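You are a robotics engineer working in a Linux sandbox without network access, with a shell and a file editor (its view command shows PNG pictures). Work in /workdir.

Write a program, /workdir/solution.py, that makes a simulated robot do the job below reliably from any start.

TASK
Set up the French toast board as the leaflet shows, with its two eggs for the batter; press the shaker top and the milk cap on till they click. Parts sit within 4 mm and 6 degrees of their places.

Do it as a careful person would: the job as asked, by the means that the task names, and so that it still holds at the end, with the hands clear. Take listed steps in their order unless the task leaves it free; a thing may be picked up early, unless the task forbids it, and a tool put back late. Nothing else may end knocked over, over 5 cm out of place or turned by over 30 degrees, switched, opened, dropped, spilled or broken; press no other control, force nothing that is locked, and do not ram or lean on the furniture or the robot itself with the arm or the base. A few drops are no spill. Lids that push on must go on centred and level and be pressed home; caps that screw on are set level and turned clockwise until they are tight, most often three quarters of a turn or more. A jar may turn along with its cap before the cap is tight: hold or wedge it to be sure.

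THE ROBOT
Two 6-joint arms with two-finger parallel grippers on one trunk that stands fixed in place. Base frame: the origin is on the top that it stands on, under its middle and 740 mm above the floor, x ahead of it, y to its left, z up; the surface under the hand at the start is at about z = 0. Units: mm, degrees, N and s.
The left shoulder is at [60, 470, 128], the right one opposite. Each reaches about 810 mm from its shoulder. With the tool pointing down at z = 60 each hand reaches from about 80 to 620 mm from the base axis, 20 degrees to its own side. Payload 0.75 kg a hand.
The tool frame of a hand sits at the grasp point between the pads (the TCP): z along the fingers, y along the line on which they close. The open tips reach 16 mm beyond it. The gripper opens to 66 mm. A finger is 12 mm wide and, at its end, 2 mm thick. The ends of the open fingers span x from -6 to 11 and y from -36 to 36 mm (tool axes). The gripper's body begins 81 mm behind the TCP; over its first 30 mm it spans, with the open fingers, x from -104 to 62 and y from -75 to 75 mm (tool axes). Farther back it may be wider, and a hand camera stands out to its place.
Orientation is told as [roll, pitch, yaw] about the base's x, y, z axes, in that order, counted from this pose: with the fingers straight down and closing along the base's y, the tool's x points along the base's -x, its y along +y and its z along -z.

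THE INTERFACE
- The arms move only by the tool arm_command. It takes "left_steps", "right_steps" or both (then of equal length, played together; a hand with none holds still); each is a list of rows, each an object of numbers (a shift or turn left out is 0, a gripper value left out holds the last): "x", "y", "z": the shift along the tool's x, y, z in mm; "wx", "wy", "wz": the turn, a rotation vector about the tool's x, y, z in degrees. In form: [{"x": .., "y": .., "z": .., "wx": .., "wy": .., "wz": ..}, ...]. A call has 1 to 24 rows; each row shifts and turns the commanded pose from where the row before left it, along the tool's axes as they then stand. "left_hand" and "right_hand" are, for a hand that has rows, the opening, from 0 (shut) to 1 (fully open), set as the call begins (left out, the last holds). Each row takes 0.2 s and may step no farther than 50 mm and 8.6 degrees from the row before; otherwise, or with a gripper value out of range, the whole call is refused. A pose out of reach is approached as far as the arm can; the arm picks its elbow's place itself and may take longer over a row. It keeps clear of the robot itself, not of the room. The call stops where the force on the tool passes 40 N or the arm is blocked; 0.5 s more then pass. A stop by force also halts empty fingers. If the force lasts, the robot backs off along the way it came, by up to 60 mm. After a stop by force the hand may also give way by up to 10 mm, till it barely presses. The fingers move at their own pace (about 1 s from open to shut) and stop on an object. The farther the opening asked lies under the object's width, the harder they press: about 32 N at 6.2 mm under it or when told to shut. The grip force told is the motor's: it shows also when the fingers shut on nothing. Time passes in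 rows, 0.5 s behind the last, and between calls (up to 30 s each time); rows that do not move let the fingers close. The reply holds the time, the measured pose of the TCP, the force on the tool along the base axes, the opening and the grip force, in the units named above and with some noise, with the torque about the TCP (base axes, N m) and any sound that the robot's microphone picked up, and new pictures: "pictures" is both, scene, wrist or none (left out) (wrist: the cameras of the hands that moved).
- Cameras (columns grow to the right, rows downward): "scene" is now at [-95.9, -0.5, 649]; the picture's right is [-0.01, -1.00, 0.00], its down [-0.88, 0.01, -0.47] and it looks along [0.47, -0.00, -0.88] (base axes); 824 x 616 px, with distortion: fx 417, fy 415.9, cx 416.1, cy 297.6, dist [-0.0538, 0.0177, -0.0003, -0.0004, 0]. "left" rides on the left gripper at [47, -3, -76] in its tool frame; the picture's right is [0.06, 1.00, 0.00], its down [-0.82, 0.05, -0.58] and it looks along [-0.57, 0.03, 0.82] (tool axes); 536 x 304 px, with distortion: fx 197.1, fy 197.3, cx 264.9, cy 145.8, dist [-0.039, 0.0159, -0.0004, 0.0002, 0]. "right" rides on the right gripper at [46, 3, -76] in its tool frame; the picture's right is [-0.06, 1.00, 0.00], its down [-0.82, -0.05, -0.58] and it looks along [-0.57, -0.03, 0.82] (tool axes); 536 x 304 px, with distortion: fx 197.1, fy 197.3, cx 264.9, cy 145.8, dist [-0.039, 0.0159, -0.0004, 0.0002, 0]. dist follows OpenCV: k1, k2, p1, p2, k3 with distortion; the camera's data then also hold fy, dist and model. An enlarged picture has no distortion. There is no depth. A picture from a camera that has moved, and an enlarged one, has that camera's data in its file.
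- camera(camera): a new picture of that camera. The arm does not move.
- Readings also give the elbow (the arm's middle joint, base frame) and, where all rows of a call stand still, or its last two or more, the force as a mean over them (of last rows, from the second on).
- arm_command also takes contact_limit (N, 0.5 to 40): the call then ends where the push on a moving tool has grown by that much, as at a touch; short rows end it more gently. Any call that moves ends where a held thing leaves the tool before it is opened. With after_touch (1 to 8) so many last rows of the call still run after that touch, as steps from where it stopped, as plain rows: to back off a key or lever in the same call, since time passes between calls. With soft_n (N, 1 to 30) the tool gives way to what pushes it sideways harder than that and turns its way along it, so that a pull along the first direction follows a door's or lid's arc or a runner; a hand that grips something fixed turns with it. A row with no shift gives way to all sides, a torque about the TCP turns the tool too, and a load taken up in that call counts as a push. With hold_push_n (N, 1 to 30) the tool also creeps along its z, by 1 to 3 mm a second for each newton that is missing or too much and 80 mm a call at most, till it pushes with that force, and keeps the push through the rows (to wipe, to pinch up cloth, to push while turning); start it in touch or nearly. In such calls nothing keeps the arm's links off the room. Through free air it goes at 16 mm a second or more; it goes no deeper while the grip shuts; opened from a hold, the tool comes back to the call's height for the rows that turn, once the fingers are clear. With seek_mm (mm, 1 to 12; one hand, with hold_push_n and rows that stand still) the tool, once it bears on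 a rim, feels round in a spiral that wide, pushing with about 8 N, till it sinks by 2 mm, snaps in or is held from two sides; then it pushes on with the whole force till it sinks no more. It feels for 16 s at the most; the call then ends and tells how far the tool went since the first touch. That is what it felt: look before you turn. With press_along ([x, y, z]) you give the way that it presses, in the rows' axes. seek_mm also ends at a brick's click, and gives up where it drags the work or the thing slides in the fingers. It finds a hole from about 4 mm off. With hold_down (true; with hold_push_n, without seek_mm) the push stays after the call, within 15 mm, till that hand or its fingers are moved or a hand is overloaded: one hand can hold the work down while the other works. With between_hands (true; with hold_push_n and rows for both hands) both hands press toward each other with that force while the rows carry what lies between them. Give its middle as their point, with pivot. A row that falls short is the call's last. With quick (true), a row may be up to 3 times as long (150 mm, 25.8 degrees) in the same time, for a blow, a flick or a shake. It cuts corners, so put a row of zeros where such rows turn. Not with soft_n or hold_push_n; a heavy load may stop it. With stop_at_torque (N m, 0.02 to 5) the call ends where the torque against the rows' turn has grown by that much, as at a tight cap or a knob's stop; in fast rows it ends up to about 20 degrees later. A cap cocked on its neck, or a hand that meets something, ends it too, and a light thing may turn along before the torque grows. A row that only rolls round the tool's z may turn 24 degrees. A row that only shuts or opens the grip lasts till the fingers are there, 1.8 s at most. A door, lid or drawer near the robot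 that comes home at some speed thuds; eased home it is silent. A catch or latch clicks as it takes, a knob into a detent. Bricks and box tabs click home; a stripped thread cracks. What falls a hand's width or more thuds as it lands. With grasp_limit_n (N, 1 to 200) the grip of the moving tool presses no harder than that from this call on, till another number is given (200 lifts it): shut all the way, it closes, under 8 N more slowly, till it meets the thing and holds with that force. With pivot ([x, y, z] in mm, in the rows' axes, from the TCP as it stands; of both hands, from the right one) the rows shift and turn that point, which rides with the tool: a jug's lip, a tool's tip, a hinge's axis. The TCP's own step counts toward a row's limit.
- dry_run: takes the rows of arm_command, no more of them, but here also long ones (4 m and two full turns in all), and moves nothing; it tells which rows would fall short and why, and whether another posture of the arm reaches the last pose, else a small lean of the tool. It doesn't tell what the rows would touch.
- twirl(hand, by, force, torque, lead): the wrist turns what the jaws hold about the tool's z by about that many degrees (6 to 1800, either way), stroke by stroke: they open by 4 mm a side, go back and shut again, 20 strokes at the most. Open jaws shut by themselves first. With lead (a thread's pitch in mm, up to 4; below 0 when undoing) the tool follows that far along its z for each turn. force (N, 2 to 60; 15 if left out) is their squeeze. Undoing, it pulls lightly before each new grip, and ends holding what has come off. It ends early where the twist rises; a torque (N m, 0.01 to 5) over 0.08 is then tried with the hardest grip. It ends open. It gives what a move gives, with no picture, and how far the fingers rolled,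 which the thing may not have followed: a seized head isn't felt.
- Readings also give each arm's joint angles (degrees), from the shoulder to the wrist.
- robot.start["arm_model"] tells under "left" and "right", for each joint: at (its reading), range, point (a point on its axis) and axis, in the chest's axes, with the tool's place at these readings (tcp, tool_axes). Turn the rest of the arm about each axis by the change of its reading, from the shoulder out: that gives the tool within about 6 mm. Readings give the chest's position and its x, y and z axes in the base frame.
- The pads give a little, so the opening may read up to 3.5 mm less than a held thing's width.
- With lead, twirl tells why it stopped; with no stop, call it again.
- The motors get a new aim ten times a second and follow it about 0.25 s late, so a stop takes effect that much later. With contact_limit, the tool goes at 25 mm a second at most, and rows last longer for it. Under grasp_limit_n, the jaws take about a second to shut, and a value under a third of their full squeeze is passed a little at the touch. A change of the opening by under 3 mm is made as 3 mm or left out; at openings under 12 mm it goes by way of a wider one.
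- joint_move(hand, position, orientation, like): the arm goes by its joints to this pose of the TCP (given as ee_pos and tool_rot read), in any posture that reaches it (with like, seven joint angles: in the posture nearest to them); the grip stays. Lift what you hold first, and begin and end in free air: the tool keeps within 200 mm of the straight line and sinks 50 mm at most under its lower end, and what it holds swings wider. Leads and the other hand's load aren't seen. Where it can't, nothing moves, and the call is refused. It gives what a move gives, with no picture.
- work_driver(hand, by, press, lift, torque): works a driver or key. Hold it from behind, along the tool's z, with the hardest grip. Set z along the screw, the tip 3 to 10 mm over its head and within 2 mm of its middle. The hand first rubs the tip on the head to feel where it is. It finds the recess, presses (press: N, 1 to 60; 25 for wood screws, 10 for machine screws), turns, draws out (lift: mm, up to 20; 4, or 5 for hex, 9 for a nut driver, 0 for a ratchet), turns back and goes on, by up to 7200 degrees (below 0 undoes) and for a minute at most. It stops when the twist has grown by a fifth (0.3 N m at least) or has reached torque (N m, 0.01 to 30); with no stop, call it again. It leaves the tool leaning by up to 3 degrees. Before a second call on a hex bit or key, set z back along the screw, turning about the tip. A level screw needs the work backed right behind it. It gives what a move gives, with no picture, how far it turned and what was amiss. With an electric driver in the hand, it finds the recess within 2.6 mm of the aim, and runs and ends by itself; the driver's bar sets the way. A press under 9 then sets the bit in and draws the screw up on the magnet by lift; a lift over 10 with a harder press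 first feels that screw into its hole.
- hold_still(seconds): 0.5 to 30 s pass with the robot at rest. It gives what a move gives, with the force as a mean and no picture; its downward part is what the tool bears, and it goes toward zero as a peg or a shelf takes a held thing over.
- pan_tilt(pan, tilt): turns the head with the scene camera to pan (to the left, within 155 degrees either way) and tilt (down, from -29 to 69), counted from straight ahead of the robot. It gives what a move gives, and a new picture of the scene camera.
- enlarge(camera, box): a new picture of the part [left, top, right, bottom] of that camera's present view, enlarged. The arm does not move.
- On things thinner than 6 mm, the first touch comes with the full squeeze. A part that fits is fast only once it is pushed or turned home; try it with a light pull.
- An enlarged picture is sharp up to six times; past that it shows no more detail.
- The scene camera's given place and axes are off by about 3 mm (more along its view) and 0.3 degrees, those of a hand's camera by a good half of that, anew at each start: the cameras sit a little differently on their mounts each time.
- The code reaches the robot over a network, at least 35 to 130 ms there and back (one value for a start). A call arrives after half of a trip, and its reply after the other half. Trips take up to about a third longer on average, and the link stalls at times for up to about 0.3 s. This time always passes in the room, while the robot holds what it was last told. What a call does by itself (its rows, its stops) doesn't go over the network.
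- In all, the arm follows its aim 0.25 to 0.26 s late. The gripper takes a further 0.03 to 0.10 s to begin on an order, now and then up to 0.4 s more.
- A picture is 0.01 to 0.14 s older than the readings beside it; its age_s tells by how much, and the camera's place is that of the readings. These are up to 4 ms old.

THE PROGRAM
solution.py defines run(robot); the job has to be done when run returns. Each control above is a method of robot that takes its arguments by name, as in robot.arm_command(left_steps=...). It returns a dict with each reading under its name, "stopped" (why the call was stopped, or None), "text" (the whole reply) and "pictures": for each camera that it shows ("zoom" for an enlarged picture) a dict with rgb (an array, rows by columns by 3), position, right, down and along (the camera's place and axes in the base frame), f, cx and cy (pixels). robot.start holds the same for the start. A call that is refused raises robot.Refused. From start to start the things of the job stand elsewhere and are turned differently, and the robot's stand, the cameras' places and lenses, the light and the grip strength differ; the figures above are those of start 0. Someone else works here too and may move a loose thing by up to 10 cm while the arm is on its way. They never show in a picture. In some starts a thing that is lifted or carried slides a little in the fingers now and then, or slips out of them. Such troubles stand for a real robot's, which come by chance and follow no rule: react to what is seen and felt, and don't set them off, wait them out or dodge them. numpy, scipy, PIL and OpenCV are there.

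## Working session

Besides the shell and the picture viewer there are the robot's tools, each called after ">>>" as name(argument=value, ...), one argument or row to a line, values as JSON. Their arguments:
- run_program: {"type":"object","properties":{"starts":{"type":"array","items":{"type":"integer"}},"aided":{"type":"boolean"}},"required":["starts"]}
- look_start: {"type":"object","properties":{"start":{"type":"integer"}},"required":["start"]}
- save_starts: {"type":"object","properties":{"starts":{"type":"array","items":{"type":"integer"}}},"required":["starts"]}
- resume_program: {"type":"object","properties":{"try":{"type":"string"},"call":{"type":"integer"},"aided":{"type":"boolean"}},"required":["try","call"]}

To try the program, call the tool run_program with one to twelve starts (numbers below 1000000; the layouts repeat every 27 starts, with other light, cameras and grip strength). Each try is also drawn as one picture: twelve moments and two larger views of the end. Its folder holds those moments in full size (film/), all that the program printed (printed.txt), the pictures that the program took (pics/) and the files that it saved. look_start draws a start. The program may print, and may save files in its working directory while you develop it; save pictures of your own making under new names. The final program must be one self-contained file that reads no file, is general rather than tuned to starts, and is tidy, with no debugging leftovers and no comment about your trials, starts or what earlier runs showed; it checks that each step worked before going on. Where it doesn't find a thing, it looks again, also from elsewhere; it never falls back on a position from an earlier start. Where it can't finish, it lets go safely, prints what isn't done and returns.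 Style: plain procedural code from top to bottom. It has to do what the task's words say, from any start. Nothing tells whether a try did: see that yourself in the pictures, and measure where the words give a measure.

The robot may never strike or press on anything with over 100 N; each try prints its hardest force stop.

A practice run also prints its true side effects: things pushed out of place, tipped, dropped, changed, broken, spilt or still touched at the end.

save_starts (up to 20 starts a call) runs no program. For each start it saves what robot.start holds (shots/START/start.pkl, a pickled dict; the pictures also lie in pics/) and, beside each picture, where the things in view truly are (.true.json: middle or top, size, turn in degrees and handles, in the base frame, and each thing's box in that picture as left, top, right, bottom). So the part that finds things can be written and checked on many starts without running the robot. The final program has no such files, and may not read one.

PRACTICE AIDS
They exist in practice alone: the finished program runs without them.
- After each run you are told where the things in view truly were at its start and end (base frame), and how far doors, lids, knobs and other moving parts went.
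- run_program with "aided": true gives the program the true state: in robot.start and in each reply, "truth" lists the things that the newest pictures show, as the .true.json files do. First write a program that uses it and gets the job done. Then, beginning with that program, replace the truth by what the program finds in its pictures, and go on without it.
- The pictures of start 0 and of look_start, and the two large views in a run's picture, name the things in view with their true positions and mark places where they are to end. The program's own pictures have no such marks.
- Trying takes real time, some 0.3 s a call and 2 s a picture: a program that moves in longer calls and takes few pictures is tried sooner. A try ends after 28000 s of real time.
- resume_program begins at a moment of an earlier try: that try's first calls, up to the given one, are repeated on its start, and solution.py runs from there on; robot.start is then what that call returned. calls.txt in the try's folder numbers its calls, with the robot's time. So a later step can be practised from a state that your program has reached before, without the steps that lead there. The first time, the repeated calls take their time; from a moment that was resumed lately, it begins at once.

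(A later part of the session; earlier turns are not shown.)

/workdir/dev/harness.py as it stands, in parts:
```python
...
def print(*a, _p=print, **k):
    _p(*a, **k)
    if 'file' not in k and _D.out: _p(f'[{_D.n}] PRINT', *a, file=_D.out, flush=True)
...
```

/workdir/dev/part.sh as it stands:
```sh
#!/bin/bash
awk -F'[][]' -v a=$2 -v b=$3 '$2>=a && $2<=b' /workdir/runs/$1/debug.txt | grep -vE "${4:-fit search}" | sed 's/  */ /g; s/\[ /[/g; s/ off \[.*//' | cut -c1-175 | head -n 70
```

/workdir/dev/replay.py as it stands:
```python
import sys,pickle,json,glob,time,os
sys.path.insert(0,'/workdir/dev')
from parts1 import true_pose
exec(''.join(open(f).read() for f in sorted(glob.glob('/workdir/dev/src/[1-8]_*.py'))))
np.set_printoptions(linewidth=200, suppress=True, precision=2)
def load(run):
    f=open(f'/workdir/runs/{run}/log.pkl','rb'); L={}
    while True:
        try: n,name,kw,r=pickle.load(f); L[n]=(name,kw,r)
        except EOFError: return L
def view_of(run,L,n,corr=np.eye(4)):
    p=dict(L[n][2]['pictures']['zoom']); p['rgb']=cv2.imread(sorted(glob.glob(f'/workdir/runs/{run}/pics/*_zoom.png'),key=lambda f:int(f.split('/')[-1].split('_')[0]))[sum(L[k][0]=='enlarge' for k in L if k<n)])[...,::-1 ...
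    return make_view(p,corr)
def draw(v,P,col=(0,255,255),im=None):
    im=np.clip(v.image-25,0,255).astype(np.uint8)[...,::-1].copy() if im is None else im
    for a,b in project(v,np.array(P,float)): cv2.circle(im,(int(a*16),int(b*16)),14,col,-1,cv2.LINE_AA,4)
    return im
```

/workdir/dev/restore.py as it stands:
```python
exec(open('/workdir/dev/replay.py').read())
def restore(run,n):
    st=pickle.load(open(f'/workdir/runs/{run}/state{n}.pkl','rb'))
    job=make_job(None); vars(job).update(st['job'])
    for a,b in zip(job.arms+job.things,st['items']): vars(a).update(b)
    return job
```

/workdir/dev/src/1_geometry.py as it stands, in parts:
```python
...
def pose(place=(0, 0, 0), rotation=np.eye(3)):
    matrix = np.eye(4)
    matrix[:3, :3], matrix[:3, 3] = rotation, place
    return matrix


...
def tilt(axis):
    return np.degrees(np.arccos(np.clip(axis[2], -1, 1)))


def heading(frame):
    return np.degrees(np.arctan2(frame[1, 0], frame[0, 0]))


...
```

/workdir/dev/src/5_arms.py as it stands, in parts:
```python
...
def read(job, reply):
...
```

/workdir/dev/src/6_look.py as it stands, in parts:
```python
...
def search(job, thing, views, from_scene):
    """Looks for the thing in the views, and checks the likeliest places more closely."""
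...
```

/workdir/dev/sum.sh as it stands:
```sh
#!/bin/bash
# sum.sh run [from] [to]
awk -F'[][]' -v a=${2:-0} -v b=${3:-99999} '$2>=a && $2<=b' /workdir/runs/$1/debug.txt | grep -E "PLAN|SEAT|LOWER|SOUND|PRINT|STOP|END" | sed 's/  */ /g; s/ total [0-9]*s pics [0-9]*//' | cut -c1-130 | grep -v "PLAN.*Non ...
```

>>> run_program(
  starts=[3,9,13,20,0,18,7,12],
  aided=true,
)

```text
start 3: the program ran to its end; ended at 838 s after 722 calls; force stops 1, the hardest at 41 N; side effects: none; picture: runs/020_start3/film.png
truly, at the start (base frame, mm): station board middle [321.0, -10.0, 36.0], turned -91.0 degrees; dipping tub middle [474.0, 370.0, 42.0], turned -90.0 degrees; dipping tub middle [515.0, -424.0, 42.0], turned -111.0 degrees; white egg middle [361.0, 415.0, 32.0], turned -90.0 degrees; white egg middle [361.0, 325.0, 32.0], turned -90.0 degrees; small milk bottle middle [429.0, -319.0, 59.0], turned -111.0 degrees; square cinnamon shaker middle [403.0, -388.0, 44.0], turned -111.0 degrees; vanilla bottle middle [379.0, -452.0, 49.0], turned -111.0 degrees; beating fork middle [282.0, 370.0, 18.0], turned 180.0 degrees; milk bottle cap middle [173.0, -302.0, 6.0], turned 72.0 degrees; shaker top middle [90.0, -289.0, 8.0], turned 42.0 degrees; french toast board leaflet middle [630.0, 5.0, 133.0], turned -92.0 degrees; milk and spice tray middle [433.0, -393.0, 6.0], turned -111.0 degrees; egg tray middle [386.0, 370.0, 8.0], turned -90.0 degrees
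truly, at the end (base frame, mm): station board middle [321.0, -10.0, 36.0], turned -91.0 degrees; dipping tub middle [368.0, 84.0, 54.0], turned -93.0 degrees; dipping tub middle [365.0, -106.0, 54.0], turned -92.0 degrees; white egg middle [256.0, 91.0, 44.0], turned -136.0 degrees; white egg middle [256.0, 156.0, 44.0], turned -122.0 degrees; small milk bottle middle [254.0, 13.0, 71.0], turned -92.0 degrees; square cinnamon shaker middle [252.0, -62.0, 56.0], turned -91.0 degrees; vanilla bottle middle [250.0, -127.0, 61.0], turned -92.0 degrees; beating fork middle [249.0, -181.0, 118.0], turned -75.0 degrees; milk bottle cap middle [254.0, 13.0, 123.0], turned 54.0 degrees; shaker top middle [252.0, -62.0, 91.0], turned 70.0 degrees; yellow napkin middle [136.0, 749.0, 24.0], its own corners [[103.0, 779.0, 1.0], [124.0, 631.0, 5.0], [165.0, 775.0, 59.0], [144.0, 873.0, -11.0]], 22% lying open; milk and spice tray middle [433.0, -393.0, 6.0], turned -111.0 degrees; egg tray middle [386.0, 370.0, 8.0], turned -90.0 degrees
Setback: the fork is not where it was
Setback: the fork is not where it was
Setback: the right arm was stopped: stopped in row 1 (right hand): the force on the tool passed its limit at 41 N (the readings are from after the stop); the commanded pose is now the measured one
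The board is set up.

start 9: the program ran to its end; ended at 722 s after 613 calls; force stops 0; side effects: none; picture: runs/020_start9/film.png
truly, at the start (base frame, mm): station board middle [342.0, -10.0, 36.0], turned -94.0 degrees; dipping tub middle [466.0, 332.0, 42.0], turned -95.0 degrees; dipping tub middle [447.0, -345.0, 42.0], turned -90.0 degrees; white egg middle [358.0, 387.0, 32.0], turned -95.0 degrees; white egg middle [350.0, 298.0, 32.0], turned -95.0 degrees; small milk bottle middle [329.0, -276.0, 59.0], turned -90.0 degrees; square cinnamon shaker middle [329.0, -350.0, 44.0], turned -90.0 degrees; vanilla bottle middle [328.0, -418.0, 49.0], turned -90.0 degrees; beating fork middle [275.0, 349.0, 18.0], turned 175.0 degrees; milk bottle cap middle [76.0, -302.0, 6.0], turned 109.0 degrees; shaker top middle [253.0, -262.0, 12.0], turned -129.0 degrees; french toast board leaflet middle [637.0, -6.0, 133.0], turned -89.0 degrees; milk and spice tray middle [359.0, -345.0, 6.0], turned -90.0 degrees; egg tray middle [379.0, 340.0, 8.0], turned -95.0 degrees
truly, at the end (base frame, mm): station board middle [342.0, -10.0, 36.0], turned -94.0 degrees; dipping tub middle [395.0, 81.0, 54.0], turned -96.0 degrees; dipping tub middle [381.0, -107.0, 54.0], turned -94.0 degrees; white egg middle [282.0, 94.0, 44.0], turned -146.0 degrees; white egg middle [287.0, 161.0, 44.0], turned -116.0 degrees; small milk bottle middle [276.0, 17.0, 71.0], turned 85.0 degrees; square cinnamon shaker middle [271.0, -59.0, 56.0], turned -94.0 degrees; vanilla bottle middle [332.0, -428.0, 49.0], turned -89.0 degrees; beating fork middle [275.0, 349.0, 18.0], turned 175.0 degrees; milk bottle cap middle [276.0, 17.0, 123.0], turned 29.0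 degrees; shaker top middle [253.0, -274.0, 12.0], turned -133.0 degrees; yellow napkin middle [136.0, 749.0, 24.0], its own corners [[103.0, 779.0, 1.0], [124.0, 631.0, 5.0], [165.0, 775.0, 59.0], [144.0, 873.0, -11.0]], 22% lying open; milk and spice tray middle [360.0, -353.0, 6.0], turned -88.0 degrees; egg tray middle [379.0, 340.0, 8.0], turned -95.0 degrees
Setback: the fingers haven't closed on the top alone
Setback: the fingers haven't closed on the top alone
Setback: the fingers haven't closed on the top alone
Setback: the fingers haven't closed on the top alone
Setback: the fingers haven't closed on the top alone
Setback: the fingers haven't closed on the top alone
Not done: top, vanilla, fork

start 13: the program ran to its end; ended at 535 s after 324 calls; force stops 0; side effects: none; picture: runs/020_start13/film.png
truly, at the start (base frame, mm): station board middle [368.0, 95.0, 36.0], turned -91.0 degrees; dipping tub middle [434.0, 456.0, 42.0], turned -91.0 degrees; dipping tub middle [478.0, -271.0, 42.0], turned -84.0 degrees; white egg middle [322.0, 503.0, 32.0], turned -91.0 degrees; white egg middle [321.0, 413.0, 32.0], turned -91.0 degrees; small milk bottle middle [353.0, -216.0, 59.0], turned -84.0 degrees; square cinnamon shaker middle [361.0, -290.0, 44.0], turned -84.0 degrees; vanilla bottle middle [368.0, -357.0, 49.0], turned -84.0 degrees; beating fork middle [242.0, 458.0, 18.0], turned 179.0 degrees; milk bottle cap middle [251.0, -214.0, 10.0], turned -40.0 degrees; shaker top middle [181.0, -324.0, 8.0], turned -20.0 degrees; milk and spice tray middle [390.0, -281.0, 6.0], turned -84.0 degrees; french toast board leaflet middle [634.0, 75.0, 133.0], turned -90.0 degrees; egg tray middle [346.0, 457.0, 8.0], turned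 -91.0 degrees
truly, at the end (base frame, mm): station board middle [365.0, 98.0, 36.0], turned -91.0 degrees; dipping tub middle [412.0, 191.0, 54.0], turned -94.0 degrees; dipping tub middle [409.0, 3.0, 54.0], turned -90.0 degrees; white egg middle [299.0, 198.0, 45.0], turned -151.0 degrees; white egg middle [301.0, 263.0, 44.0], turned -121.0 degrees; small milk bottle middle [353.0, -216.0, 59.0], turned -84.0 degrees; square cinnamon shaker middle [361.0, -290.0, 44.0], turned -84.0 degrees; vanilla bottle middle [368.0, -357.0, 49.0], turned -84.0 degrees; beating fork middle [242.0, 458.0, 18.0], turned 179.0 degrees; milk bottle cap middle [251.0, -214.0, 10.0], turned -40.0 degrees; shaker top middle [181.0, -324.0, 8.0], turned -20.0 degrees; egg tray middle [346.0, 457.0, 8.0], turned -91.0 degrees; yellow napkin middle [136.0, 849.0, 24.0], its own corners [[103.0, 879.0, 1.0], [124.0, 731.0, 5.0], [165.0, 875.0, 59.0], [144.0, 973.0, -11.0]], 22% lying open; milk and spice tray middle [390.0, -281.0, 6.0], turned -84.0 degrees
Setback: there is no way to bring the egg to its place
Setback: there is no way to bring the egg to its place
Setback: there is no way to bring the egg to its place
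Setback: there is no way to bring the egg to its place
Setback: there is no way to bring the egg to its place
Not done: egg, milk, cap, shaker, top, vanilla, fork

start 20: the program ran to its end; ended at 526 s after 422 calls; force stops 0; side effects: es egg1 broken; picture: runs/020_start20/film.png
truly, at the start (base frame, mm): station board middle [310.0, -93.0, 36.0], turned 0.0 degrees; dipping tub middle [473.0, 302.0, 42.0], turned -89.0 degrees; dipping tub middle [494.0, -431.0, 42.0], turned -98.0 degrees; white egg middle [360.0, 346.0, 32.0], turned -89.0 degrees; white egg middle [361.0, 256.0, 32.0], turned -89.0 degrees; small milk bottle middle [386.0, -347.0, 59.0], turned -98.0 degrees; square cinnamon shaker middle [376.0, -421.0, 44.0], turned -98.0 degrees; vanilla bottle middle [367.0, -488.0, 49.0], turned -98.0 degrees; beating fork middle [281.0, 300.0, 18.0], turned -179.0 degrees; milk bottle cap middle [173.0, -332.0, 6.0], turned 2.0 degrees; shaker top middle [79.0, -336.0, 8.0], turned 46.0 degrees; french toast board leaflet middle [630.0, -60.0, 133.0], turned -90.0 degrees; milk and spice tray middle [406.0, -419.0, 6.0], turned -98.0 degrees; egg tray middle [385.0, 301.0, 8.0], turned -89.0 degrees
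truly, at the end (base frame, mm): station board middle [310.0, -93.0, 36.0], turned 0.0 degrees; dipping tub middle [405.0, -49.0, 54.0], turned 179.0 degrees; dipping tub middle [214.0, -47.0, 54.0], turned 2.0 degrees; white egg middle [144.0, -160.0, 44.0], turned -104.0 degrees; white egg middle [-8400.0, 11150.0, -60741.0], turned -99.0 degrees; small milk bottle middle [386.0, -347.0, 59.0], turned -98.0 degrees; square cinnamon shaker middle [376.0, -421.0, 44.0], turned -98.0 degrees; vanilla bottle middle [367.0, -488.0, 49.0], turned -98.0 degrees; beating fork middle [281.0, 300.0, 18.0], turned -179.0 degrees; milk bottle cap middle [173.0, -332.0, 6.0], turned 2.0 degrees; shaker top middle [79.0, -336.0, 8.0], turned 46.0 degrees; yellow napkin middle [136.0, 699.0, 24.0], its own corners [[103.0, 729.0, 1.0], [124.0, 581.0, 5.0], [165.0, 725.0, 59.0], [144.0, 823.0, -11.0]], 22% lying open; milk and spice tray middle [406.0, -419.0, 6.0], turned -98.0 degrees; egg tray middle [385.0, 301.0, 8.0], turned -89.0 degrees
Setback: the right hand has lost its hold
Setback: the egg is not where it was
Setback: the egg is not where it was
Not done: egg, milk, cap, shaker, top, vanilla, fork

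start 0: the program ran to its end; ended at 688 s after 574 calls; force stops 0; side effects: none; picture: runs/020_start0/film.png
truly, at the start (base frame, mm): station board middle [298.0, 48.0, 36.0], turned -172.0 degrees; dipping tub middle [453.0, 385.0, 42.0], turned -74.0 degrees; dipping tub middle [478.0, -365.0, 42.0], turned -84.0 degrees; white egg middle [332.0, 398.0, 32.0], turned -74.0 degrees; white egg middle [357.0, 312.0, 32.0], turned -74.0 degrees; small milk bottle middle [353.0, -310.0, 59.0], turned -84.0 degrees; square cinnamon shaker middle [361.0, -383.0, 44.0], turned -84.0 degrees; vanilla bottle middle [368.0, -451.0, 49.0], turned -84.0 degrees; beating fork middle [268.0, 334.0, 18.0], turned -164.0 degrees; milk bottle cap middle [284.0, -321.0, 10.0], turned 138.0 degrees; shaker top middle [108.0, -337.0, 8.0], turned -129.0 degrees; milk and spice tray middle [390.0, -374.0, 6.0], turned -84.0 degrees; french toast board leaflet middle [630.0, -10.0, 133.0], turned -90.0 degrees; egg tray middle [369.0, 362.0, 8.0], turned -74.0 degrees
truly, at the end (base frame, mm): station board middle [298.0, 48.0, 36.0], turned -172.0 degrees; dipping tub middle [399.0, 17.0, 54.0], turned -172.0 degrees; dipping tub middle [211.0, -9.0, 54.0], turned 9.0 degrees; white egg middle [453.0, 140.0, 44.0], turned -82.0 degrees; white egg middle [388.0, 129.0, 44.0], turned -95.0 degrees; small milk bottle middle [309.0, 119.0, 71.0], turned 6.0 degrees; square cinnamon shaker middle [234.0, 107.0, 56.0], turned 8.0 degrees; vanilla bottle middle [368.0, -451.0, 49.0], turned -84.0 degrees; beating fork middle [268.0, 334.0, 18.0], turned -164.0 degrees; milk bottle cap middle [309.0, 119.0, 123.0], turned -126.0 degrees; shaker top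 middle [108.0, -337.0, 8.0], turned -129.0 degrees; yellow napkin middle [136.0, 749.0, 24.0], its own corners [[103.0, 779.0, 1.0], [124.0, 631.0, 5.0], [165.0, 775.0, 59.0], [144.0, 873.0, -11.0]], 22% lying open; milk and spice tray middle [390.0, -374.0, 6.0], turned -84.0 degrees; egg tray middle [369.0, 362.0, 8.0], turned -74.0 degrees
Setback: the fingers haven't closed on the top alone
Setback: it found no way there; nothing moved
Setback: the fingers haven't closed on the top alone
Setback: it found no way there; nothing moved
Setback: the fingers haven't closed on the top alone
Setback: it found no way there; nothing moved
Not done: top, vanilla, fork

start 18: the program ran to its end; ended at 600 s after 546 calls; force stops 0; side effects: none; picture: runs/020_start18/film.png
truly, at the start (base frame, mm): station board middle [217.0, 86.0, 36.0], turned 96.0 degrees; dipping tub middle [417.0, 479.0, 42.0], turned -86.0 degrees; dipping tub middle [443.0, -271.0, 42.0], turned -84.0 degrees; white egg middle [301.0, 515.0, 32.0], turned -86.0 degrees; white egg middle [308.0, 426.0, 32.0], turned -86.0 degrees; small milk bottle middle [318.0, -216.0, 59.0], turned -84.0 degrees; square cinnamon shaker middle [326.0, -290.0, 44.0], turned -84.0 degrees; vanilla bottle middle [333.0, -357.0, 49.0], turned -84.0 degrees; beating fork middle [225.0, 464.0, 18.0], turned -176.0 degrees; milk bottle cap middle [134.0, -314.0, 6.0], turned -117.0 degrees; shaker top middle [91.0, -187.0, 8.0], turned -54.0 degrees; milk and spice tray middle [355.0, -281.0, 6.0], turned -84.0 degrees; french toast board leaflet middle [585.0, 79.0, 133.0], turned -88.0 degrees; egg tray middle [329.0, 473.0, 8.0], turned -86.0 degrees
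truly, at the end (base frame, mm): station board middle [217.0, 86.0, 36.0], turned 96.0 degrees; dipping tub middle [163.0, 175.0, 54.0], turned -84.0 degrees; dipping tub middle [182.0, -12.0, 54.0], turned -84.0 degrees; white egg middle [302.0, -70.0, 44.0], turned 176.0 degrees; white egg middle [295.0, -6.0, 44.0], turned -154.0 degrees; small milk bottle middle [287.0, 72.0, 71.0], turned -86.0 degrees; square cinnamon shaker middle [374.0, -24.0, 40.0], turned -86.0 degrees; vanilla bottle middle [333.0, -357.0, 49.0], turned -84.0 degrees; beating fork middle [225.0, 464.0, 18.0], turned -176.0 degrees; milk bottle cap middle [287.0, 72.0, 123.0], turned 159.0 degrees; shaker top middle [91.0, -187.0, 8.0], turned -54.0 degrees; milk and spice tray middle [355.0, -281.0, 6.0], turned -84.0 degrees; french toast board leaflet middle [585.0, 79.0, 133.0], turned -88.0 degrees; egg tray middle [329.0, 473.0, 8.0], turned -86.0 degrees; yellow napkin middle [86.0, 849.0, 24.0], its own corners [[53.0, 879.0, 1.0], [74.0, 731.0, 5.0], [115.0, 875.0, 59.0], [94.0, 973.0, -11.0]], 22% lying open
Setback: the right arm was stopped: stopped (right hand): the arm was blocked (upper arm on something outside); the commanded pose is now the measured one
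Setback: the right arm was stopped: stopped (right hand): the arm was blocked; the commanded pose is now the measured one
Setback: row 2 steps farther than a row can; nothing moved
Setback: row 1 steps farther than a row can; nothing moved
Setback: row 1 steps farther than a row can; nothing moved
Setback: row 1 steps farther than a row can; nothing moved
Setback: row 1 steps farther than a row can; nothing moved
Setback: row 1 steps farther than a row can; nothing moved
Setback: row 1 steps farther than a row can; nothing moved
Setback: it found no way there; nothing moved
Setback: it found no way there; nothing moved
Setback: it found no way there; nothing moved
Setback: it found no way there; nothing moved
Setback: it found no way there; nothing moved
Not done: shaker, top, vanilla, fork

start 7: the program ran to its end; ended at 1022 s after 902 calls; force stops 0; side effects: none; picture: runs/020_start7/film.png
truly, at the start (base frame, mm): station board middle [282.0, 6.0, 36.0], turned -4.0 degrees; dipping tub middle [470.0, 355.0, 42.0], turned -87.0 degrees; dipping tub middle [460.0, -376.0, 42.0], turned -92.0 degrees; white egg middle [355.0, 394.0, 32.0], turned -87.0 degrees; white egg middle [360.0, 304.0, 32.0], turned -87.0 degrees; small milk bottle middle [344.0, -305.0, 59.0], turned -92.0 degrees; square cinnamon shaker middle [341.0, -378.0, 44.0], turned -92.0 degrees; vanilla bottle middle [340.0, -446.0, 49.0], turned -92.0 degrees; beating fork middle [279.0, 345.0, 18.0], turned -177.0 degrees; milk bottle cap middle [268.0, -345.0, 10.0], turned 164.0 degrees; shaker top middle [157.0, -293.0, 8.0], turned -158.0 degrees; milk and spice tray middle [372.0, -373.0, 6.0], turned -92.0 degrees; french toast board leaflet middle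 [628.0, -2.0, 133.0], turned -88.0 degrees; egg tray middle [383.0, 350.0, 8.0], turned -87.0 degrees
truly, at the end (base frame, mm): station board middle [282.0, 6.0, 36.0], turned -4.0 degrees; dipping tub middle [379.0, 44.0, 54.0], turned 176.0 degrees; dipping tub middle [191.0, 57.0, 54.0], turned -3.0 degrees; white egg middle [113.0, -53.0, 44.0], turned -154.0 degrees; white egg middle [178.0, -56.0, 44.0], turned 164.0 degrees; small milk bottle middle [256.0, -61.0, 71.0], turned -5.0 degrees; square cinnamon shaker middle [332.0, -65.0, 56.0], turned -93.0 degrees; vanilla bottle middle [395.0, -70.0, 61.0], turned -5.0 degrees; beating fork middle [449.0, -72.0, 118.0], turned 176.0 degrees; milk bottle cap middle [256.0, -61.0, 123.0], turned 175.0 degrees; shaker top middle [332.0, -65.0, 91.0], turned -175.0 degrees; yellow napkin middle [136.0, 749.0, 24.0], its own corners [[103.0, 779.0, 1.0], [124.0, 631.0, 5.0], [165.0, 775.0, 59.0], [144.0, 873.0, -11.0]], 22% lying open; milk and spice tray middle [372.0, -373.0, 6.0], turned -92.0 degrees; egg tray middle [383.0, 350.0, 8.0], turned -87.0 degrees
Setback: the right hand has lost its hold
Setback: row 1 steps farther than a row can; nothing moved
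The board is set up.

start 12: the program ran to its end; ended at 859 s after 770 calls; force stops 0; side effects: none; picture: runs/020_start12/film.png
truly, at the start (base frame, mm): station board middle [288.0, 56.0, 36.0], turned -155.0 degrees; dipping tub middle [431.0, 408.0, 42.0], turned -98.0 degrees; dipping tub middle [484.0, -306.0, 42.0], turned -84.0 degrees; white egg middle [326.0, 468.0, 32.0], turned -98.0 degrees; white egg middle [313.0, 379.0, 32.0], turned -98.0 degrees; small milk bottle middle [359.0, -251.0, 59.0], turned -84.0 degrees; square cinnamon shaker middle [367.0, -324.0, 44.0], turned -84.0 degrees; vanilla bottle middle [375.0, -392.0, 49.0], turned -84.0 degrees; beating fork middle [241.0, 435.0, 18.0], turned 172.0 degrees; milk bottle cap middle [91.0, -309.0, 6.0], turned -87.0 degrees; shaker top middle [119.0, -224.0, 8.0], turned -6.0 degrees; french toast board leaflet middle [632.0, 81.0, 133.0], turned -89.0 degrees; milk and spice tray middle [396.0, -315.0, 6.0], turned -84.0 degrees; egg tray middle [344.0, 420.0, 8.0], turned -98.0 degrees
truly, at the end (base frame, mm): station board middle [288.0, 56.0, 36.0], turned -155.0 degrees; dipping tub middle [394.0, 55.0, 54.0], turned -155.0 degrees; dipping tub middle [221.0, -24.0, 54.0], turned 24.0 degrees; white egg middle [410.0, 187.0, 44.0], turned -148.0 degrees; white egg middle [351.0, 159.0, 44.0], turned -132.0 degrees; small milk bottle middle [279.0, 128.0, 71.0], turned 25.0 degrees; square cinnamon shaker middle [210.0, 94.0, 56.0], turned -65.0 degrees; vanilla bottle middle [152.0, 68.0, 61.0], turned 25.0 degrees; beating fork middle [241.0, 435.0, 18.0], turned 172.0 degrees; milk bottle cap middle [279.0, 128.0, 123.0], turned 144.0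 degrees; shaker top middle [210.0, 94.0, 91.0], turned -54.0 degrees; egg tray middle [344.0, 420.0, 8.0], turned -98.0 degrees; milk and spice tray middle [396.0, -315.0, 6.0], turned -84.0 degrees
Setback: the fingers haven't closed on the fork alone
Setback: the fingers haven't closed on the fork alone
Setback: the fingers haven't closed on the fork alone
Setback: the fingers haven't closed on the fork alone
Setback: the fingers haven't closed on the fork alone
Setback: the fingers haven't closed on the fork alone
Not done: fork
```

```bash
cd /workdir/dev; for s in 9 0; do echo == $s; grep -n "PLAN top" ../runs/020_start$s/debug.txt | head -3 | cut -c1-150; n=$(grep "PLAN top" ../runs/020_start$s/debug.txt | head -1 | awk -F'[][]' '{print $2}'); ./part.sh 020_start$s $n $((n+22)) "fit search|SURVEY|cal "; done
```

```text
== 9
406:[458] PLAN top right gap 61.4 tilt 12 q [ 52.  -4. 139. -12.  36.  46.] -> [65. 17. 92. -5. 61. 26.] 1.4s total 720s pics 134
428:[484] PLAN top right gap 61.4 tilt 0 q [ 46.   1. 132.   0.  47.  61.] -> [63. 24. 81.  0. 76. 66.] 1.1s total 754s pics 143
449:[509] PLAN top right gap 61.4 tilt 0 q [ 46.   0. 133.   0.  47.  46.] -> [63. 24. 81.  0. 76. 66.] 0.7s total 787s pics 152
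[458] SEAT shaker [0.6 -0. -0.2 -0.5 -0.4 89.9] True False
[458] PLAN top right gap 61.4 tilt 12 q [52. -4. 139. -12. 36. 46.] -> [65. 17. 92. -5. 61. 26.] 1.4s total 720s pics 134
[459] fingers (61.4,) gap 61.6 force 0.0
[463] fit spot top 2 share 0.83/0.74 n 219 d [-0.3 0.2 0.6 0.1 -0.1 -0. ] [257.1 -263.5 4. ] yaw -0.5 tilt 0.1 | e-t [4.1 -1.5 0.2] yaw -129.0 tilt 0 z 4.0
[464] go 2 miss [0. -0.2 -0.2 -0.1 -0.2 0.1] z 70.2 F [1.3 0.6 1.2]
[465] go 2 miss [-0.5 0. 0.4 0.1 -0. 0. ] z 67.9 F [0.7 0.2 1.3]
[467] fit spot top 1 share 0.91/0.86 n 95 d [-0. -0.1 -0. 0.1 0. -0. ] [257.1 -263.5 4. ] yaw -0.6 tilt 0.1 | e-t [4.1 -1.5 0.2] yaw -129.0 tilt 0 z 4.0
[468] go 11 miss [-0.9 -0.1 0.3 0.1 0.1 0.6] z 28.7 F [0.8 0.8 1.6]
[470] fit spot top 1 share 0.93/0.90 n 91 d [1.8 0.5 -1.4 0.1 0.1 0. ] [258.9 -263. 2.6] yaw -0.5 tilt 0.2 | e-t [5.9 -1. -1.2] yaw -129.0 tilt 0 z 4.0
[471] go 2 miss [-0.1 0.3 -1.1 -0.1 -0.1 -0.4] z 23.0 F [-1. -1.5 0.9]
[472] go 2 miss [-0.3 0.8 -0.7 -0. -0.1 0.2] z 23.4 F [-0.3 0.7 -1.2]
[473] go 2 miss [-0.2 0.1 -0.4 -0.2 0. 0.1] z 23.7 F [-0.3 -0.5 -2.4]
[474] fingers (0, 200) gap 44.1 force 32.9
[474] PRINT Setback: the fingers haven't closed on the top alone
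[475] fingers (61.4,) gap 60.8 force 0.0
[476] go 6 miss [1. -1.9 -0.2 0.1 0.1 -0.6] z 64.0 F [-0.6 -0.2 -2.6]
[477] go 4 miss [-0.3 -0.3 -0.8 -0.2 0.1 0. ] z 83.4 F [-0.1 -0.4 -2.1]
== 0
406:[450] PLAN top right gap 61.4 tilt 22 q [  55.   -9.  148.   12.   62. -160.] -> [ 77.  41.  53. -13.  70.  44.] 3.6s total 746s pics 139
432:[480] PLAN top right gap 61.4 tilt 22 q [  55.   -9.  148.   12.   62. -161.] -> [ 77.  41.  53. -13.  70.  44.] 2.6s total 779s pics 148
441:[492] PLAN top right gap 61.4 tilt 22 q [  54.   -9.  148.   12.   62. -161.] -> [ 77.  41.  53. -13.  70.  44.] 2.5s total 794s pics 153
[450] SEAT shaker [1.6 1.3 1.3 0.1 0.2 -89.9] True False
[450] PLAN top right gap 61.4 tilt 22 q [55. -9. 148. 12. 62. -160.] -> [77. 41. 53. -13. 70. 44.] 3.6s total 746s pics 139
[451] fingers (61.4,) gap 61.6 force 0.0
[455] fit spot top 2 share 0.76/0.72 n 237 d [-0.5 1.1 2.1 0.1 0.1 0. ] [106. -332.2 1.2] yaw 0.0 tilt 0.2 | e-t [-2. 4.8 1.4] yaw -129.0 tilt 0 z 0.0
[456] go 2 miss [0.4 0.3 0.8 0.1 -0.1 0. ] z 69.1 F [0. -0.3 1.5]
[457] go 2 miss [0.1 -0.3 2.6 0. -0. 0.1] z 67.9 F [0.1 -0.1 1.3]
[458] go 2 miss [-0. -0.3 2.4 0. -0. 0.1] z 67.7 F [0.9 0.3 1.1]
[459] go 2 miss [0. 0.3 1.4 0.1 -0.1 0.1] z 66.7 F [0.6 1. 1.6]
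[461] fit spot top 1 share 0.95/0.90 n 100 d [-0.6 -0.8 -0.5 0. -0.1 0. ] [105.5 -333. 0.7] yaw 0.0 tilt 0.2 | e-t [-2.5 4. 0.9] yaw -129.0 tilt 0 z 0.0
[462] go 12 miss [0.4 1.6 38.5 0.1 -0. 0.1] z 64.3 F [1.8 0.1 1.3]
[464] fit spot top 1 share 0.96/0.92 n 100 d [-0.2 0.1 -0.2 0. -0.1 0. ] [105.3 -332.9 0.4] yaw 0.0 tilt 0.2 | e-t [-2.7 4.1 0.6] yaw -129.0 tilt 0 z 0.0
[465] go 2 miss [0.4 1.3 41.4 -0.1 0.1 0.2] z 64.0 F [0.1 0.7 0.6]
[466] go 2 miss [0.3 1.2 41.3 -0.1 0.1 0.2] z 63.9 F [-0.5 -0.5 1.9]
[467] go 2 miss [0.3 1.2 41.3 -0.1 0.1 0.2] z 63.9 F [-0.1 0. 0.5]
[468] go 2 miss [0.1 1.2 41.1 -0.1 0.2 0.2] z 63.7 F [0.9 0.4 1.9]
[469] go 2 miss [0.1 1.2 41.1 -0.1 0.2 0.2] z 63.7 F [0.1 -0.3 1.9]
[470] go 2 miss [-0. 1.2 41. -0.1 0.2 0.2] z 63.6 F [0.3 -0.5 0.3]
[471] fingers (0, 200) gap 0.0 force 24.7
[471] PRINT Setback: the fingers haven't closed on the top alone
[472] fingers (61.4,) gap 61.6 force 0.1
```

```bash
cd /workdir/dev; cat > t.py <<'EOF'
exec(open('/workdir/dev/restore.py').read())
job=restore('020_start9',458)
for t in job.things[:3]: print(t.name, t.pose[:3,3].round(1), round(heading(t.pose),1), round(tilt(t.pose[:3,2]),1))
L=load('020_start0'); print(L[462][2]['text'][:600]); 
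for k in range(472,492):
    if k not in L: print('refused',k)
L=load('020_start18')
for k in L:
    if L[k][2].get('stopped'): print(k,L[k][0],{a:np.round(b,0) for a,b in L[k][1].items() if a in('position','orientation','like')},L[k][2]['text'][:300],L[k][2]['right_ee_pos'],L[k][2]['right_joint angles'])
EOF
python t.py; grep "tray" ../runs/020_start9/debug.txt | grep fit | sed 's/  */ /g' | cut -c1-200 | head -5; rm -f a.png; python -c "
import cv2,numpy as np
a=cv2.imread('/workdir/runs/020_start9/o0463_fit.jpg');b=cv2.imread('/workdir/runs/020_start9/o0470_cal.jpg'); cv2.imwrite('a.png',np.hstack([a[:,704:],b]))"
```

```text
board [348.2 -11.2   0. ] -94.4 0.0
tray [385.7 337.3  -0. ] 84.7 0.1
tray [ 319.1 -295.1   -0. ] 179.3 0.0
time: 557.6
left_ee_pos: [203.2, 548.8, 263.5]
left_tool_rot: [-2.0, 0.3, -2.7]
left_wrist_force: [0.0, -0.3, -0.3]
left_wrist_torque: [-0.02, 0.0, -0.01]
left_finger_gap: 0.0
left_grasp_force: 6.3
left_joint angles: [-30.7, -35.7, 0.0, 114.8, 1.6, 102.3, -33.1]
left_elbow: [-48.9, 405.0, 406.2]
right_ee_pos: [108.5, -334.4, 64.5]
right_tool_rot: [-0.6, -23.2, -152.1]
right_wrist_force: [1.8, 0.1, 1.3]
right_wrist_torque: [-0.08, -0.02, -0.03]
right_finger_gap: 61.6
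right_grasp_force: 0.1
right_joint angles: [55.1, -16.6, 0.0, 144.5, 11.4, 73.0, -158.1]
right_elbow: [44.2, -493.0, 432.9]
right
refused 482
93 joint_move {'position': array([ 116., -264.,  271.]), 'orientation': array([ 2., -0., 73.]), 'like': array([ 73., -27.,   0., 108.,   2.,  99.,  -0.])} time: 106.6
left_ee_pos: [202.8, 558.5, 259.1]
left_tool_rot: [1.0, -2.7, -1.0]
left_wrist_force: [-0.5, -0.9, -0.2]
left_wrist_torque: [-0.01, -0.01, 0.03]
left_finger_gap: 66.1
left_grasp_force: 0.0
left_joint angles: [-32.6, -37.7, 0.0, 116.8, 0.7, 98.1, -33.5]
left_elbow: [-55.0, 396.9, 401.9]
r [134.8, -247.0, 263.7] [69.8, -21.7, 0.0, 105.1, 1.9, 98.6, -0.4]
94 joint_move {'position': array([ 253., -479.,  305.]), 'orientation': array([ 2., -1., -2.]), 'like': array([ -5., -30.,   0., 103.,   2., 106.,  -3.])} time: 108.0
left_ee_pos: [202.8, 558.7, 259.1]
left_tool_rot: [1.0, -2.7, -1.0]
left_wrist_force: [-0.8, -0.8, 0.4]
left_wrist_torque: [-0.03, -0.01, 0.0]
left_finger_gap: 66.1
left_grasp_force: 0.0
left_joint angles: [-32.6, -37.7, 0.0, 116.8, 0.6, 98.1, -33.5]
left_elbow: [-55.0, 396.9, 401.9]
rig [176.8, -268.3, 267.8] [58.1, -21.9, 0.0, 104.5, 2.2, 99.7, -0.6]
[9] fit search tray 1 share 0.50/0.50 n 362 d [-2.3 1.3 -0. 0.1 0. 0.7] [385.7 337.3 -0. ] yaw 84.7 tilt 0.1 | e-t [ 6.7 -2.7 -2. ] yaw -95.0 tilt 0 z 0.0
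[10] fit search tray 1 share 0.45/0.45 n 362 d [ 5.6 3.2 0. 0. -0. 1.6] [ 361.6 -348.8 0. ] yaw 88.6 tilt 0.0 | e-t [ 2.6 -3.8 0. ] yaw -90.0 tilt 0 z 0.0
[11] fit search tray 1 share 0.42/0.42 n 400 d [ 9.8 0.4 0. -0. 0. 2.3] [ 317.8 -399.6 0. ] yaw 179.3 tilt 0.0 | e-t [-41.2 -54.6 0. ] yaw -90.0 tilt 0 z 0.0
[12] fit search tray 1 share 0.17/0.17 n 351 d [ 2.2 -0.4 0. 0. -0. 0.7] [318.2 343.6 0. ] yaw 84.7 tilt 0.0 | e-t [-60.8 3.6 -2. ] yaw -95.0 tilt 0 z 0.0
[13] fit search tray 1 share 0.48/0.48 n 313 d [ 2.1 -3.3 -0. -0. -0. 0.7] [326.1 292.7 -0. ] yaw 174.7 tilt 0.0 | e-t [-52.9 -47.3 -2. ] yaw -95.0 tilt 0 z 0.0
```

View /workdir/dev/a.png

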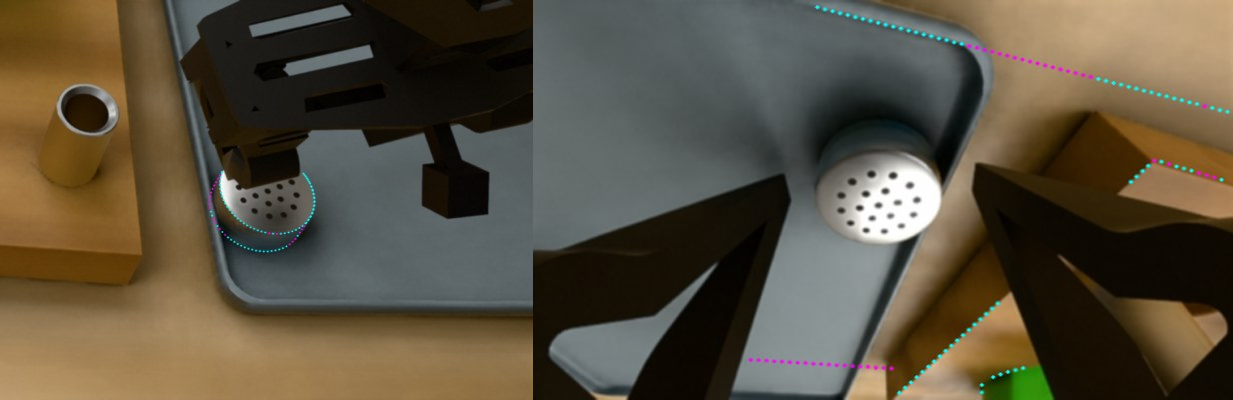

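```bash
cd /workdir/dev; grep "tray" ../runs/020_start9/debug.txt | grep fit | sed 's/  */ /g; s/ d \[[^]]*\]//; s/| e-t//' | cut -c1-130 | tail -n +6 | head -14; grep SURVEY ../runs/020_start9/debug.txt | cut -c1-70 | head -8;  cat > t.py <<'EOF'
exec(open('/workdir/dev/restore.py').read())
L=load('020_start0'); t=L[462][2]['text']; print(t[t.index('head pan'):][:400])
for s in (3,9,13,20,0,18,7,12):
    run=f'020_start{s}'; ns=sorted(int(f.split('state')[-1][:-4]) for f in glob.glob(f'/workdir/runs/{run}/state*.pkl'))
    for n in (ns[0],ns[-1]):
        job=restore(run,n); print(s,n,[(t.pose[:2,3].round().tolist(), round(heading(t.pose))) if t.pose is not None else None for t in job.things[:3]])
EOF
python t.py
```

```text
[14] fit search tray 1 share 0.44/0.44 n 314 [328.7 292.4 -0. ] yaw 174.6 tilt 0.0  [-50.3 -47.6 -2. ] yaw -95.0 tilt 0 z 0.0
[15] fit search tray 1 share 0.45/0.45 n 309 [ 319.2 -297.5 -0. ] yaw 179.3 tilt 0.0  [-39.8 47.5 -0. ] yaw -90.0 tilt 0 z 0.0
[16] fit search tray 1 share 0.43/0.43 n 362 [ 361.6 -348.8 0. ] yaw 88.6 tilt 0.0  [ 2.6 -3.8 0. ] yaw -90.0 tilt 0 z 0.0
[17] fit search tray 1 share 0.36/0.36 n 400 [ 317.8 -399.6 0. ] yaw 179.3 tilt 0.0  [-41.2 -54.6 0. ] yaw -90.0 tilt 0 z 0.0
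[18] fit search tray 1 share 0.46/0.46 n 309 [ 319.2 -297.5 -0. ] yaw 179.3 tilt 0.0  [-39.8 47.5 -0. ] yaw -90.0 tilt 0 z 0.0
[19] fit search tray 1 share 0.27/0.27 n 310 [ 319. -303.5 -0.1] yaw 175.9 tilt 0.1  [-40. 41.5 -0.1] yaw -90.0 tilt 0 z 0.0
[20] fit search tray 1 share 0.59/0.59 n 312 [ 319.1 -295.1 -0. ] yaw 179.3 tilt 0.0  [-39.9 49.9 -0. ] yaw -90.0 tilt 0 z 0.0
[21] fit search tray 1 share 0.29/0.29 n 323 [83.9 7.3 0. ] yaw 89.8 tilt 0.0  [-295.1 -332.7 -2. ] yaw -95.0 tilt 0 z 0.0
[22] fit search tray 1 share 0.18/0.18 n 346 [78.8 -1.5 0. ] yaw 86.1 tilt 0.0  [-280.2 343.5 0. ] yaw -90.0 tilt 0 z 0.0
[32] SURVEY
[103] SURVEY boa 0.91/1620 tra 0.91/556 tra 0.57/372 tub 0.93/573 tub 
[155] SURVEY boa 0.91/1411 tra 0.91/556 tra 0.48/393 tub 0.93/573 tub 
[206] SURVEY boa 0.90/1369 tra 0.91/556 tra 0.48/393 tub 0.93/573 tub 
[255] SURVEY boa 0.89/1326 tra 0.91/556 tra 0.48/393 tub 0.93/573 tub 
[310] SURVEY boa 0.88/1258 tra 0.91/556 tra 0.46/414 tub 0.93/573 tub 
[365] SURVEY boa 0.87/1258 tra 0.91/556 tra 0.46/414 tub 0.93/573 tub 
[402] SURVEY boa 0.88/1258 tra 0.91/556 tra 0.46/414 tub 0.93/573 tub 
head pan, tilt: [0.0, 54.1]
3 59 [([318.0, -12.0], -91), ([382.0, 366.0], 90), ([433.0, -398.0], 69)]
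3 722 [([318.0, -12.0], -91), ([382.0, 366.0], 90), ([433.0, -398.0], 69)]
9 58 [([348.0, -11.0], -94), ([386.0, 337.0], 85), ([319.0, -295.0], 179)]
9 613 [([348.0, -11.0], -94), ([386.0, 337.0], 85), ([319.0, -295.0], 179)]
13 53 [([365.0, 96.0], -91), ([342.0, 456.0], 90), ([388.0, -282.0], 96)]
13 324 [([365.0, 96.0], -91), ([342.0, 456.0], 90), ([388.0, -282.0], 96)]
20 57 [([314.0, -93.0], 0), ([414.0, -421.0], 82), ([391.0, 298.0], 90)]
20 422 [([314.0, -93.0], 0), ([414.0, -421.0], 82), ([391.0, 298.0], 90)]
0 56 [([296.0, 53.0], -172), ([389.0, -371.0], 96), ([331.0, 303.0], 16)]
0 574 [([296.0, 53.0], -172), ([389.0, -371.0], 96), ([331.0, 303.0], 16)]
18 95 [([215.0, 88.0], 96), ([358.0, -279.0], 96), None]
18 546 [([215.0, 88.0], 96), ([358.0, -279.0], 96), ([326.0, 474.0], 95)]
7 112 [([282.0, 7.0], -4), ([387.0, 349.0], 93), None]
7 902 [([282.0, 7.0], -4), ([387.0, 349.0], 93), ([372.0, -374.0], 88)]
12 55 [([297.0, 60.0], -155), ([405.0, -312.0], 96), ([352.0, 422.0], 81)]
12 770 [([297.0, 60.0], -155), ([405.0, -312.0], 96), ([352.0, 422.0], 81)]
```

```bash
cd /workdir/dev; cat testsurvey.py | head -60; ls ../shots | tr '\n' ' '; rm -f a.png; python -c "
import cv2,numpy as np
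a=cv2.imread('/workdir/runs/020_start9/o0010_fit.jpg');b=cv2.imread('/workdir/runs/020_start9/o0009_fit.jpg'); cv2.imwrite('a.png',cv2.resize(np.hstack([a,b]),None,fx=1.3,fy=1.3))"
```

```text
import sys,pickle,json,glob,time,os
sys.path.insert(0,'/workdir/dev')
from parts1 import true_pose
exec(''.join(open(f).read() for f in sorted(glob.glob('/workdir/dev/src/[1-8]_*.py'))))
np.set_printoptions(linewidth=200, suppress=True, precision=1)
NAMES={'station board':'board','egg tray':'tray','milk and spice tray':'tray','dipping tub':'tub','vanilla bottle':'vanilla','milk bottle cap':'cap','square cinnamon shaker':'shaker','small milk bottle':'milk','white egg':'egg','beating fork':'fork','shaker top':'top'}
class Fake:
    def __init__(s,p): s.p=p; s.n=0
    def enlarge(s,camera,box):
        p=s.p; s.n+=1; k=min(824/(box[2]-box[0]),2.0); K=np.array([[p['f'],0,p['cx']],[0,p['fy'],p['cy']],[0,0,1]])
        K2=np.array([[p['f']*k,0,(p['cx']-box[0])*k],[0,p['f']*k,(p['cy']-box[1])*k],[0,0,1]])
        m=cv2.initUndistortRectifyMap(K,np.array(p['dist']),None,K2,(int((box[2]-box[0])*k),int((box[3]-box[1])*k)),cv2.CV_32FC1)
        return {'pictures':{'zoom':dict(p,rgb=cv2.remap(p['rgb'],*m,cv2.INTER_CUBIC),f=K2[0,0],cx=K2[0,2],cy=K2[1,2])}}
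_ft=fit_thing; last={}
def fit_thing(job,thing,*a):
    r=_ft(job,thing,*a); last.setdefault(id(thing),[]).append(r); return r
for s in eval(sys.argv[1]):
    st=pickle.load(open(f'/workdir/shots/{s}/start.pkl','rb')); tr=json.load(open(glob.glob(f'/workdir/shots/{s}/pics/*scene.true.json')[0]))['things']
    job=make_job(Fake(st['pictures']['scene'])); job.whole=st['pictures']['scene']; read(job,st); t0=time.time(); last.clear()
    if len(sys.argv)>2: job.things=job.things[:int(sys.argv[2])]
    survey(job); line=[]
    for t in job.things:
        Ts=[apply(true_pose(x),t.kind.mark) for x in tr if NAMES.get(x['name'])==t.name]
        wrong=max([r.share for r in last.get(id(t),[]) if min([np.linalg.norm(apply(r.pose,t.kind.mark)-T) for T in Ts]+[999])>25]+[0])
        if t.pose is None: line.append(f"{t.name[:3]}:NONE({max([r.share for r in last.get(id(t),[])]+[0]):.2f})"); continue
        e=min(np.linalg.norm(apply(t.pose,t.kind.mark)-T) for T in Ts) if Ts else 999
        line.append((f"{t.name[:3]}:{max(r.share for r in last[id(t)]):.2f}"+(f"/{wrong:.2f}" if wrong else '')).replace('0.','.')+(f'!!{e:.0f}' if e>12 else ''))
    print(s,*line,job.robot.n,round(time.time()-t0),flush=True)
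0 1 10 11 12 13 14 15 16 17 18 19 2 20 21 22 23 24 25 26 27 28 29 3 30 31 32 33 34 35 36 37 38 39 4 5 6 7 8 9 
```

View /workdir/dev/a.png

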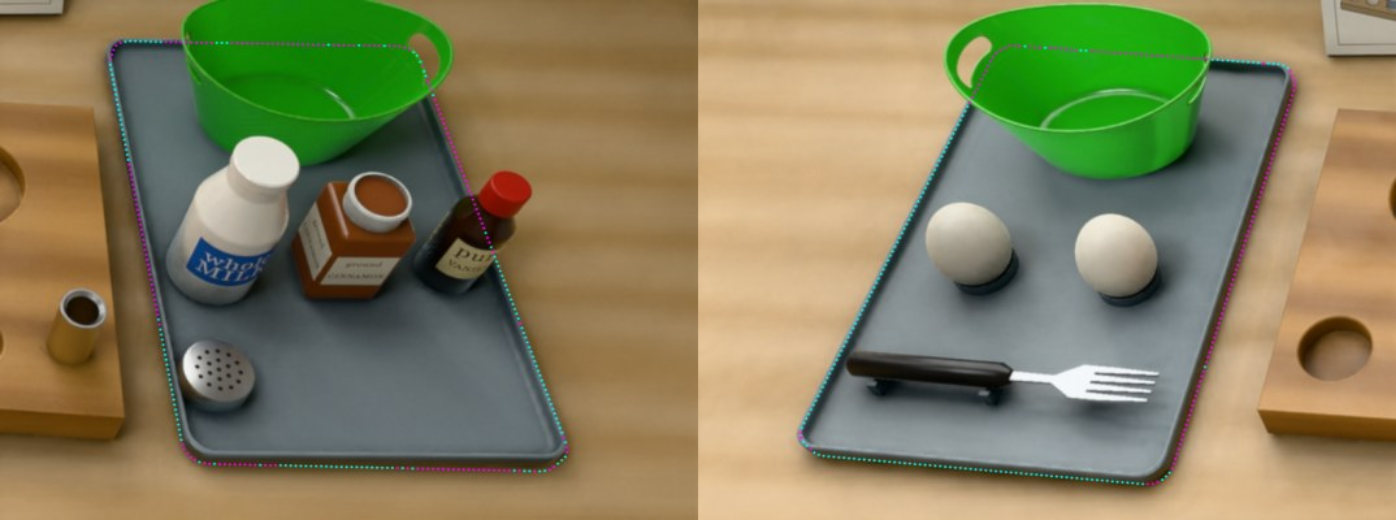

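```bash
cd /workdir/dev; python - <<'EOF'
import glob,re,numpy as np,collections
D=collections.defaultdict(list)
for f in glob.glob('/workdir/runs/020_*/debug.txt'):
    for l in open(f):
        if 'SURVEY' in l:
            for n,v,c in re.findall(r'(\w+) (-?[\d.]+)/(\d+)',l):
                if int(c)>20: D[n].append(float(v))
for n,v in D.items(): print(n,len(v),np.percentile(v,[0,2,10,25,50,90]).round(2))
D=collections.defaultdict(list)
for f in glob.glob('/workdir/runs/020_*/debug.txt'):
    for l in open(f):
        m=re.search(r'fit (spot|check_hold|measure) (\w+) (\d) share ([\d.]+)/([\d.]+)',l)
        if m: D[m[2],m[1]].append(max(float(m[4]),float(m[5])-.1))
for n,v in sorted(D.items()): print(*n,len(v),np.percentile(v,[0,10,50]).round(2),end=' | ')
EOF
echo; grep SURVEY ../runs/020_start13/debug.txt | cut -c1-40 | head -8; ./sum.sh 020_start13 | tail -22
```

```text
boa 110 [0.3  0.3  0.76 0.81 0.84 0.89]
tra 218 [0.3  0.37 0.46 0.83 0.86 0.91]
tub 219 [0.62 0.63 0.91 0.93 0.94 0.96]
van 110 [0.15 0.28 0.61 0.7  0.74 0.78]
cap 110 [0.89 0.89 0.89 0.9  0.94 0.96]
sha 109 [0.68 0.68 0.72 0.78 0.82 0.86]
mil 110 [0.64 0.69 0.72 0.75 0.78 0.81]
egg 214 [0.15 0.59 0.66 0.76 0.86 0.97]
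for 106 [0.4  0.53 0.78 0.79 0.8  0.84]
top 110 [0.7  0.72 0.75 0.77 0.79 0.88]
cap check_hold 18 [0.57 0.59 0.78] | cap measure 12 [0.9  0.91 0.96] | cap spot 24 [0.58 0.89 0.98] | egg check_hold 46 [0.66 0.71 0.8 ] | egg measure 19 [0.51 0.61 0.99] | egg spot 62 [0.37 0.72 0.99] | fork check_hold 15 [0.53 0.56 0.63] | fork measure 11 [0.33 0.57 0.75] | fork spot 35 [0.14 0.63 0.76] | milk check_hold 29 [0.67 0.7  0.72] | milk measure 6 [0.6  0.7  0.82] | milk spot 18 [0.7  0.74 0.83] | shaker check_hold 14 [0.72 0.72 0.8 ] | shaker measure 11 [0.21 0.81 0.84] | shaker spot 18 [0.68 0.79 0.9 ] | top check_hold 14 [0.59 0.61 0.7 ] | top measure 18 [0.7  0.73 0.86] | top spot 39 [0.66 0.68 0.89] | tub check_hold 53 [0.61 0.68 0.76] | tub measure 16 [0.68 0.72 0.78] | tub spot 51 [0.68 0.78 0.9 ] | vanilla check_hold 10 [0.71 0.71 0.73] | vanilla measure 3 [0.75 0.76 0.78] | vanilla spot 9 [0.64 0.65 0.8 ] | 
[31] SURVEY
[101] SURVEY boa 0.87/1218 tra 0.85/469 
[156] SURVEY boa 0.89/1084 tra 0.85/469 
[206] SURVEY boa 0.88/1046 tra 0.85/469 
[256] SURVEY boa 0.31/997 tra 0.85/469 t
[260] SURVEY boa 0.31/997 tra 0.85/469 t
[312] SURVEY boa 0.31/984 tra 0.85/469 t
[315] SURVEY boa 0.30/984 tra 0.85/469 t
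[196] LOWER -3.1
[206] SEAT egg [-0.1 0.9 -0.2 -0.2 -0.3 60. ] True False
[206] PLAN egg left gap 66 tilt 12 q [ 3. -2. 132. -17. 56. -67.] -> [ 56. 12. 110. -17. 62. -76.] 1.2s
[246] LOWER -7.3
[256] SEAT egg [-2.4 -0.2 -5.7 -0.1 -0.1 29.6] False False
[256] PRINT Setback: there is no way to bring the egg to its place
[260] SEAT egg [-2.8 -3. -0.1 -0.2 -0.3 60. ] False False
[260] SEAT egg [-2.4 -0.2 -5.7 -0.1 -0.1 29.6] False False
[260] PLAN egg left gap 66 tilt 0 q [ 41. 4. 121. -2. 56. -24.] -> [ 41. 4. 120. -3. 57. -23.] 1.0s
[302] LOWER -2.9
[312] SEAT egg [-1.9 -2.3 -1.2 -0.6 -0.2 60.1] True False
[312] SEAT egg [-2.4 -0.2 -5.7 -0.1 -0.1 29.6] False False
[312] PRINT Setback: there is no way to bring the egg to its place
[315] SEAT egg [-2.4 -0.2 -5.7 -0.1 -0.1 29.6] False False
[315] PRINT Setback: there is no way to bring the egg to its place
[318] SEAT egg [-2.4 -0.2 -5.7 -0.1 -0.1 29.6] False False
[318] PRINT Setback: there is no way to bring the egg to its place
[321] SEAT egg [-2.4 -0.2 -5.7 -0.1 -0.1 29.6] False False
[321] PRINT Setback: there is no way to bring the egg to its place
[324] SEAT egg [-2.4 -0.2 -5.7 -0.1 -0.1 29.6] False False
[324] PRINT Not done: egg, milk, cap, shaker, top, vanilla, fork
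[324] END 845s pics 112
```

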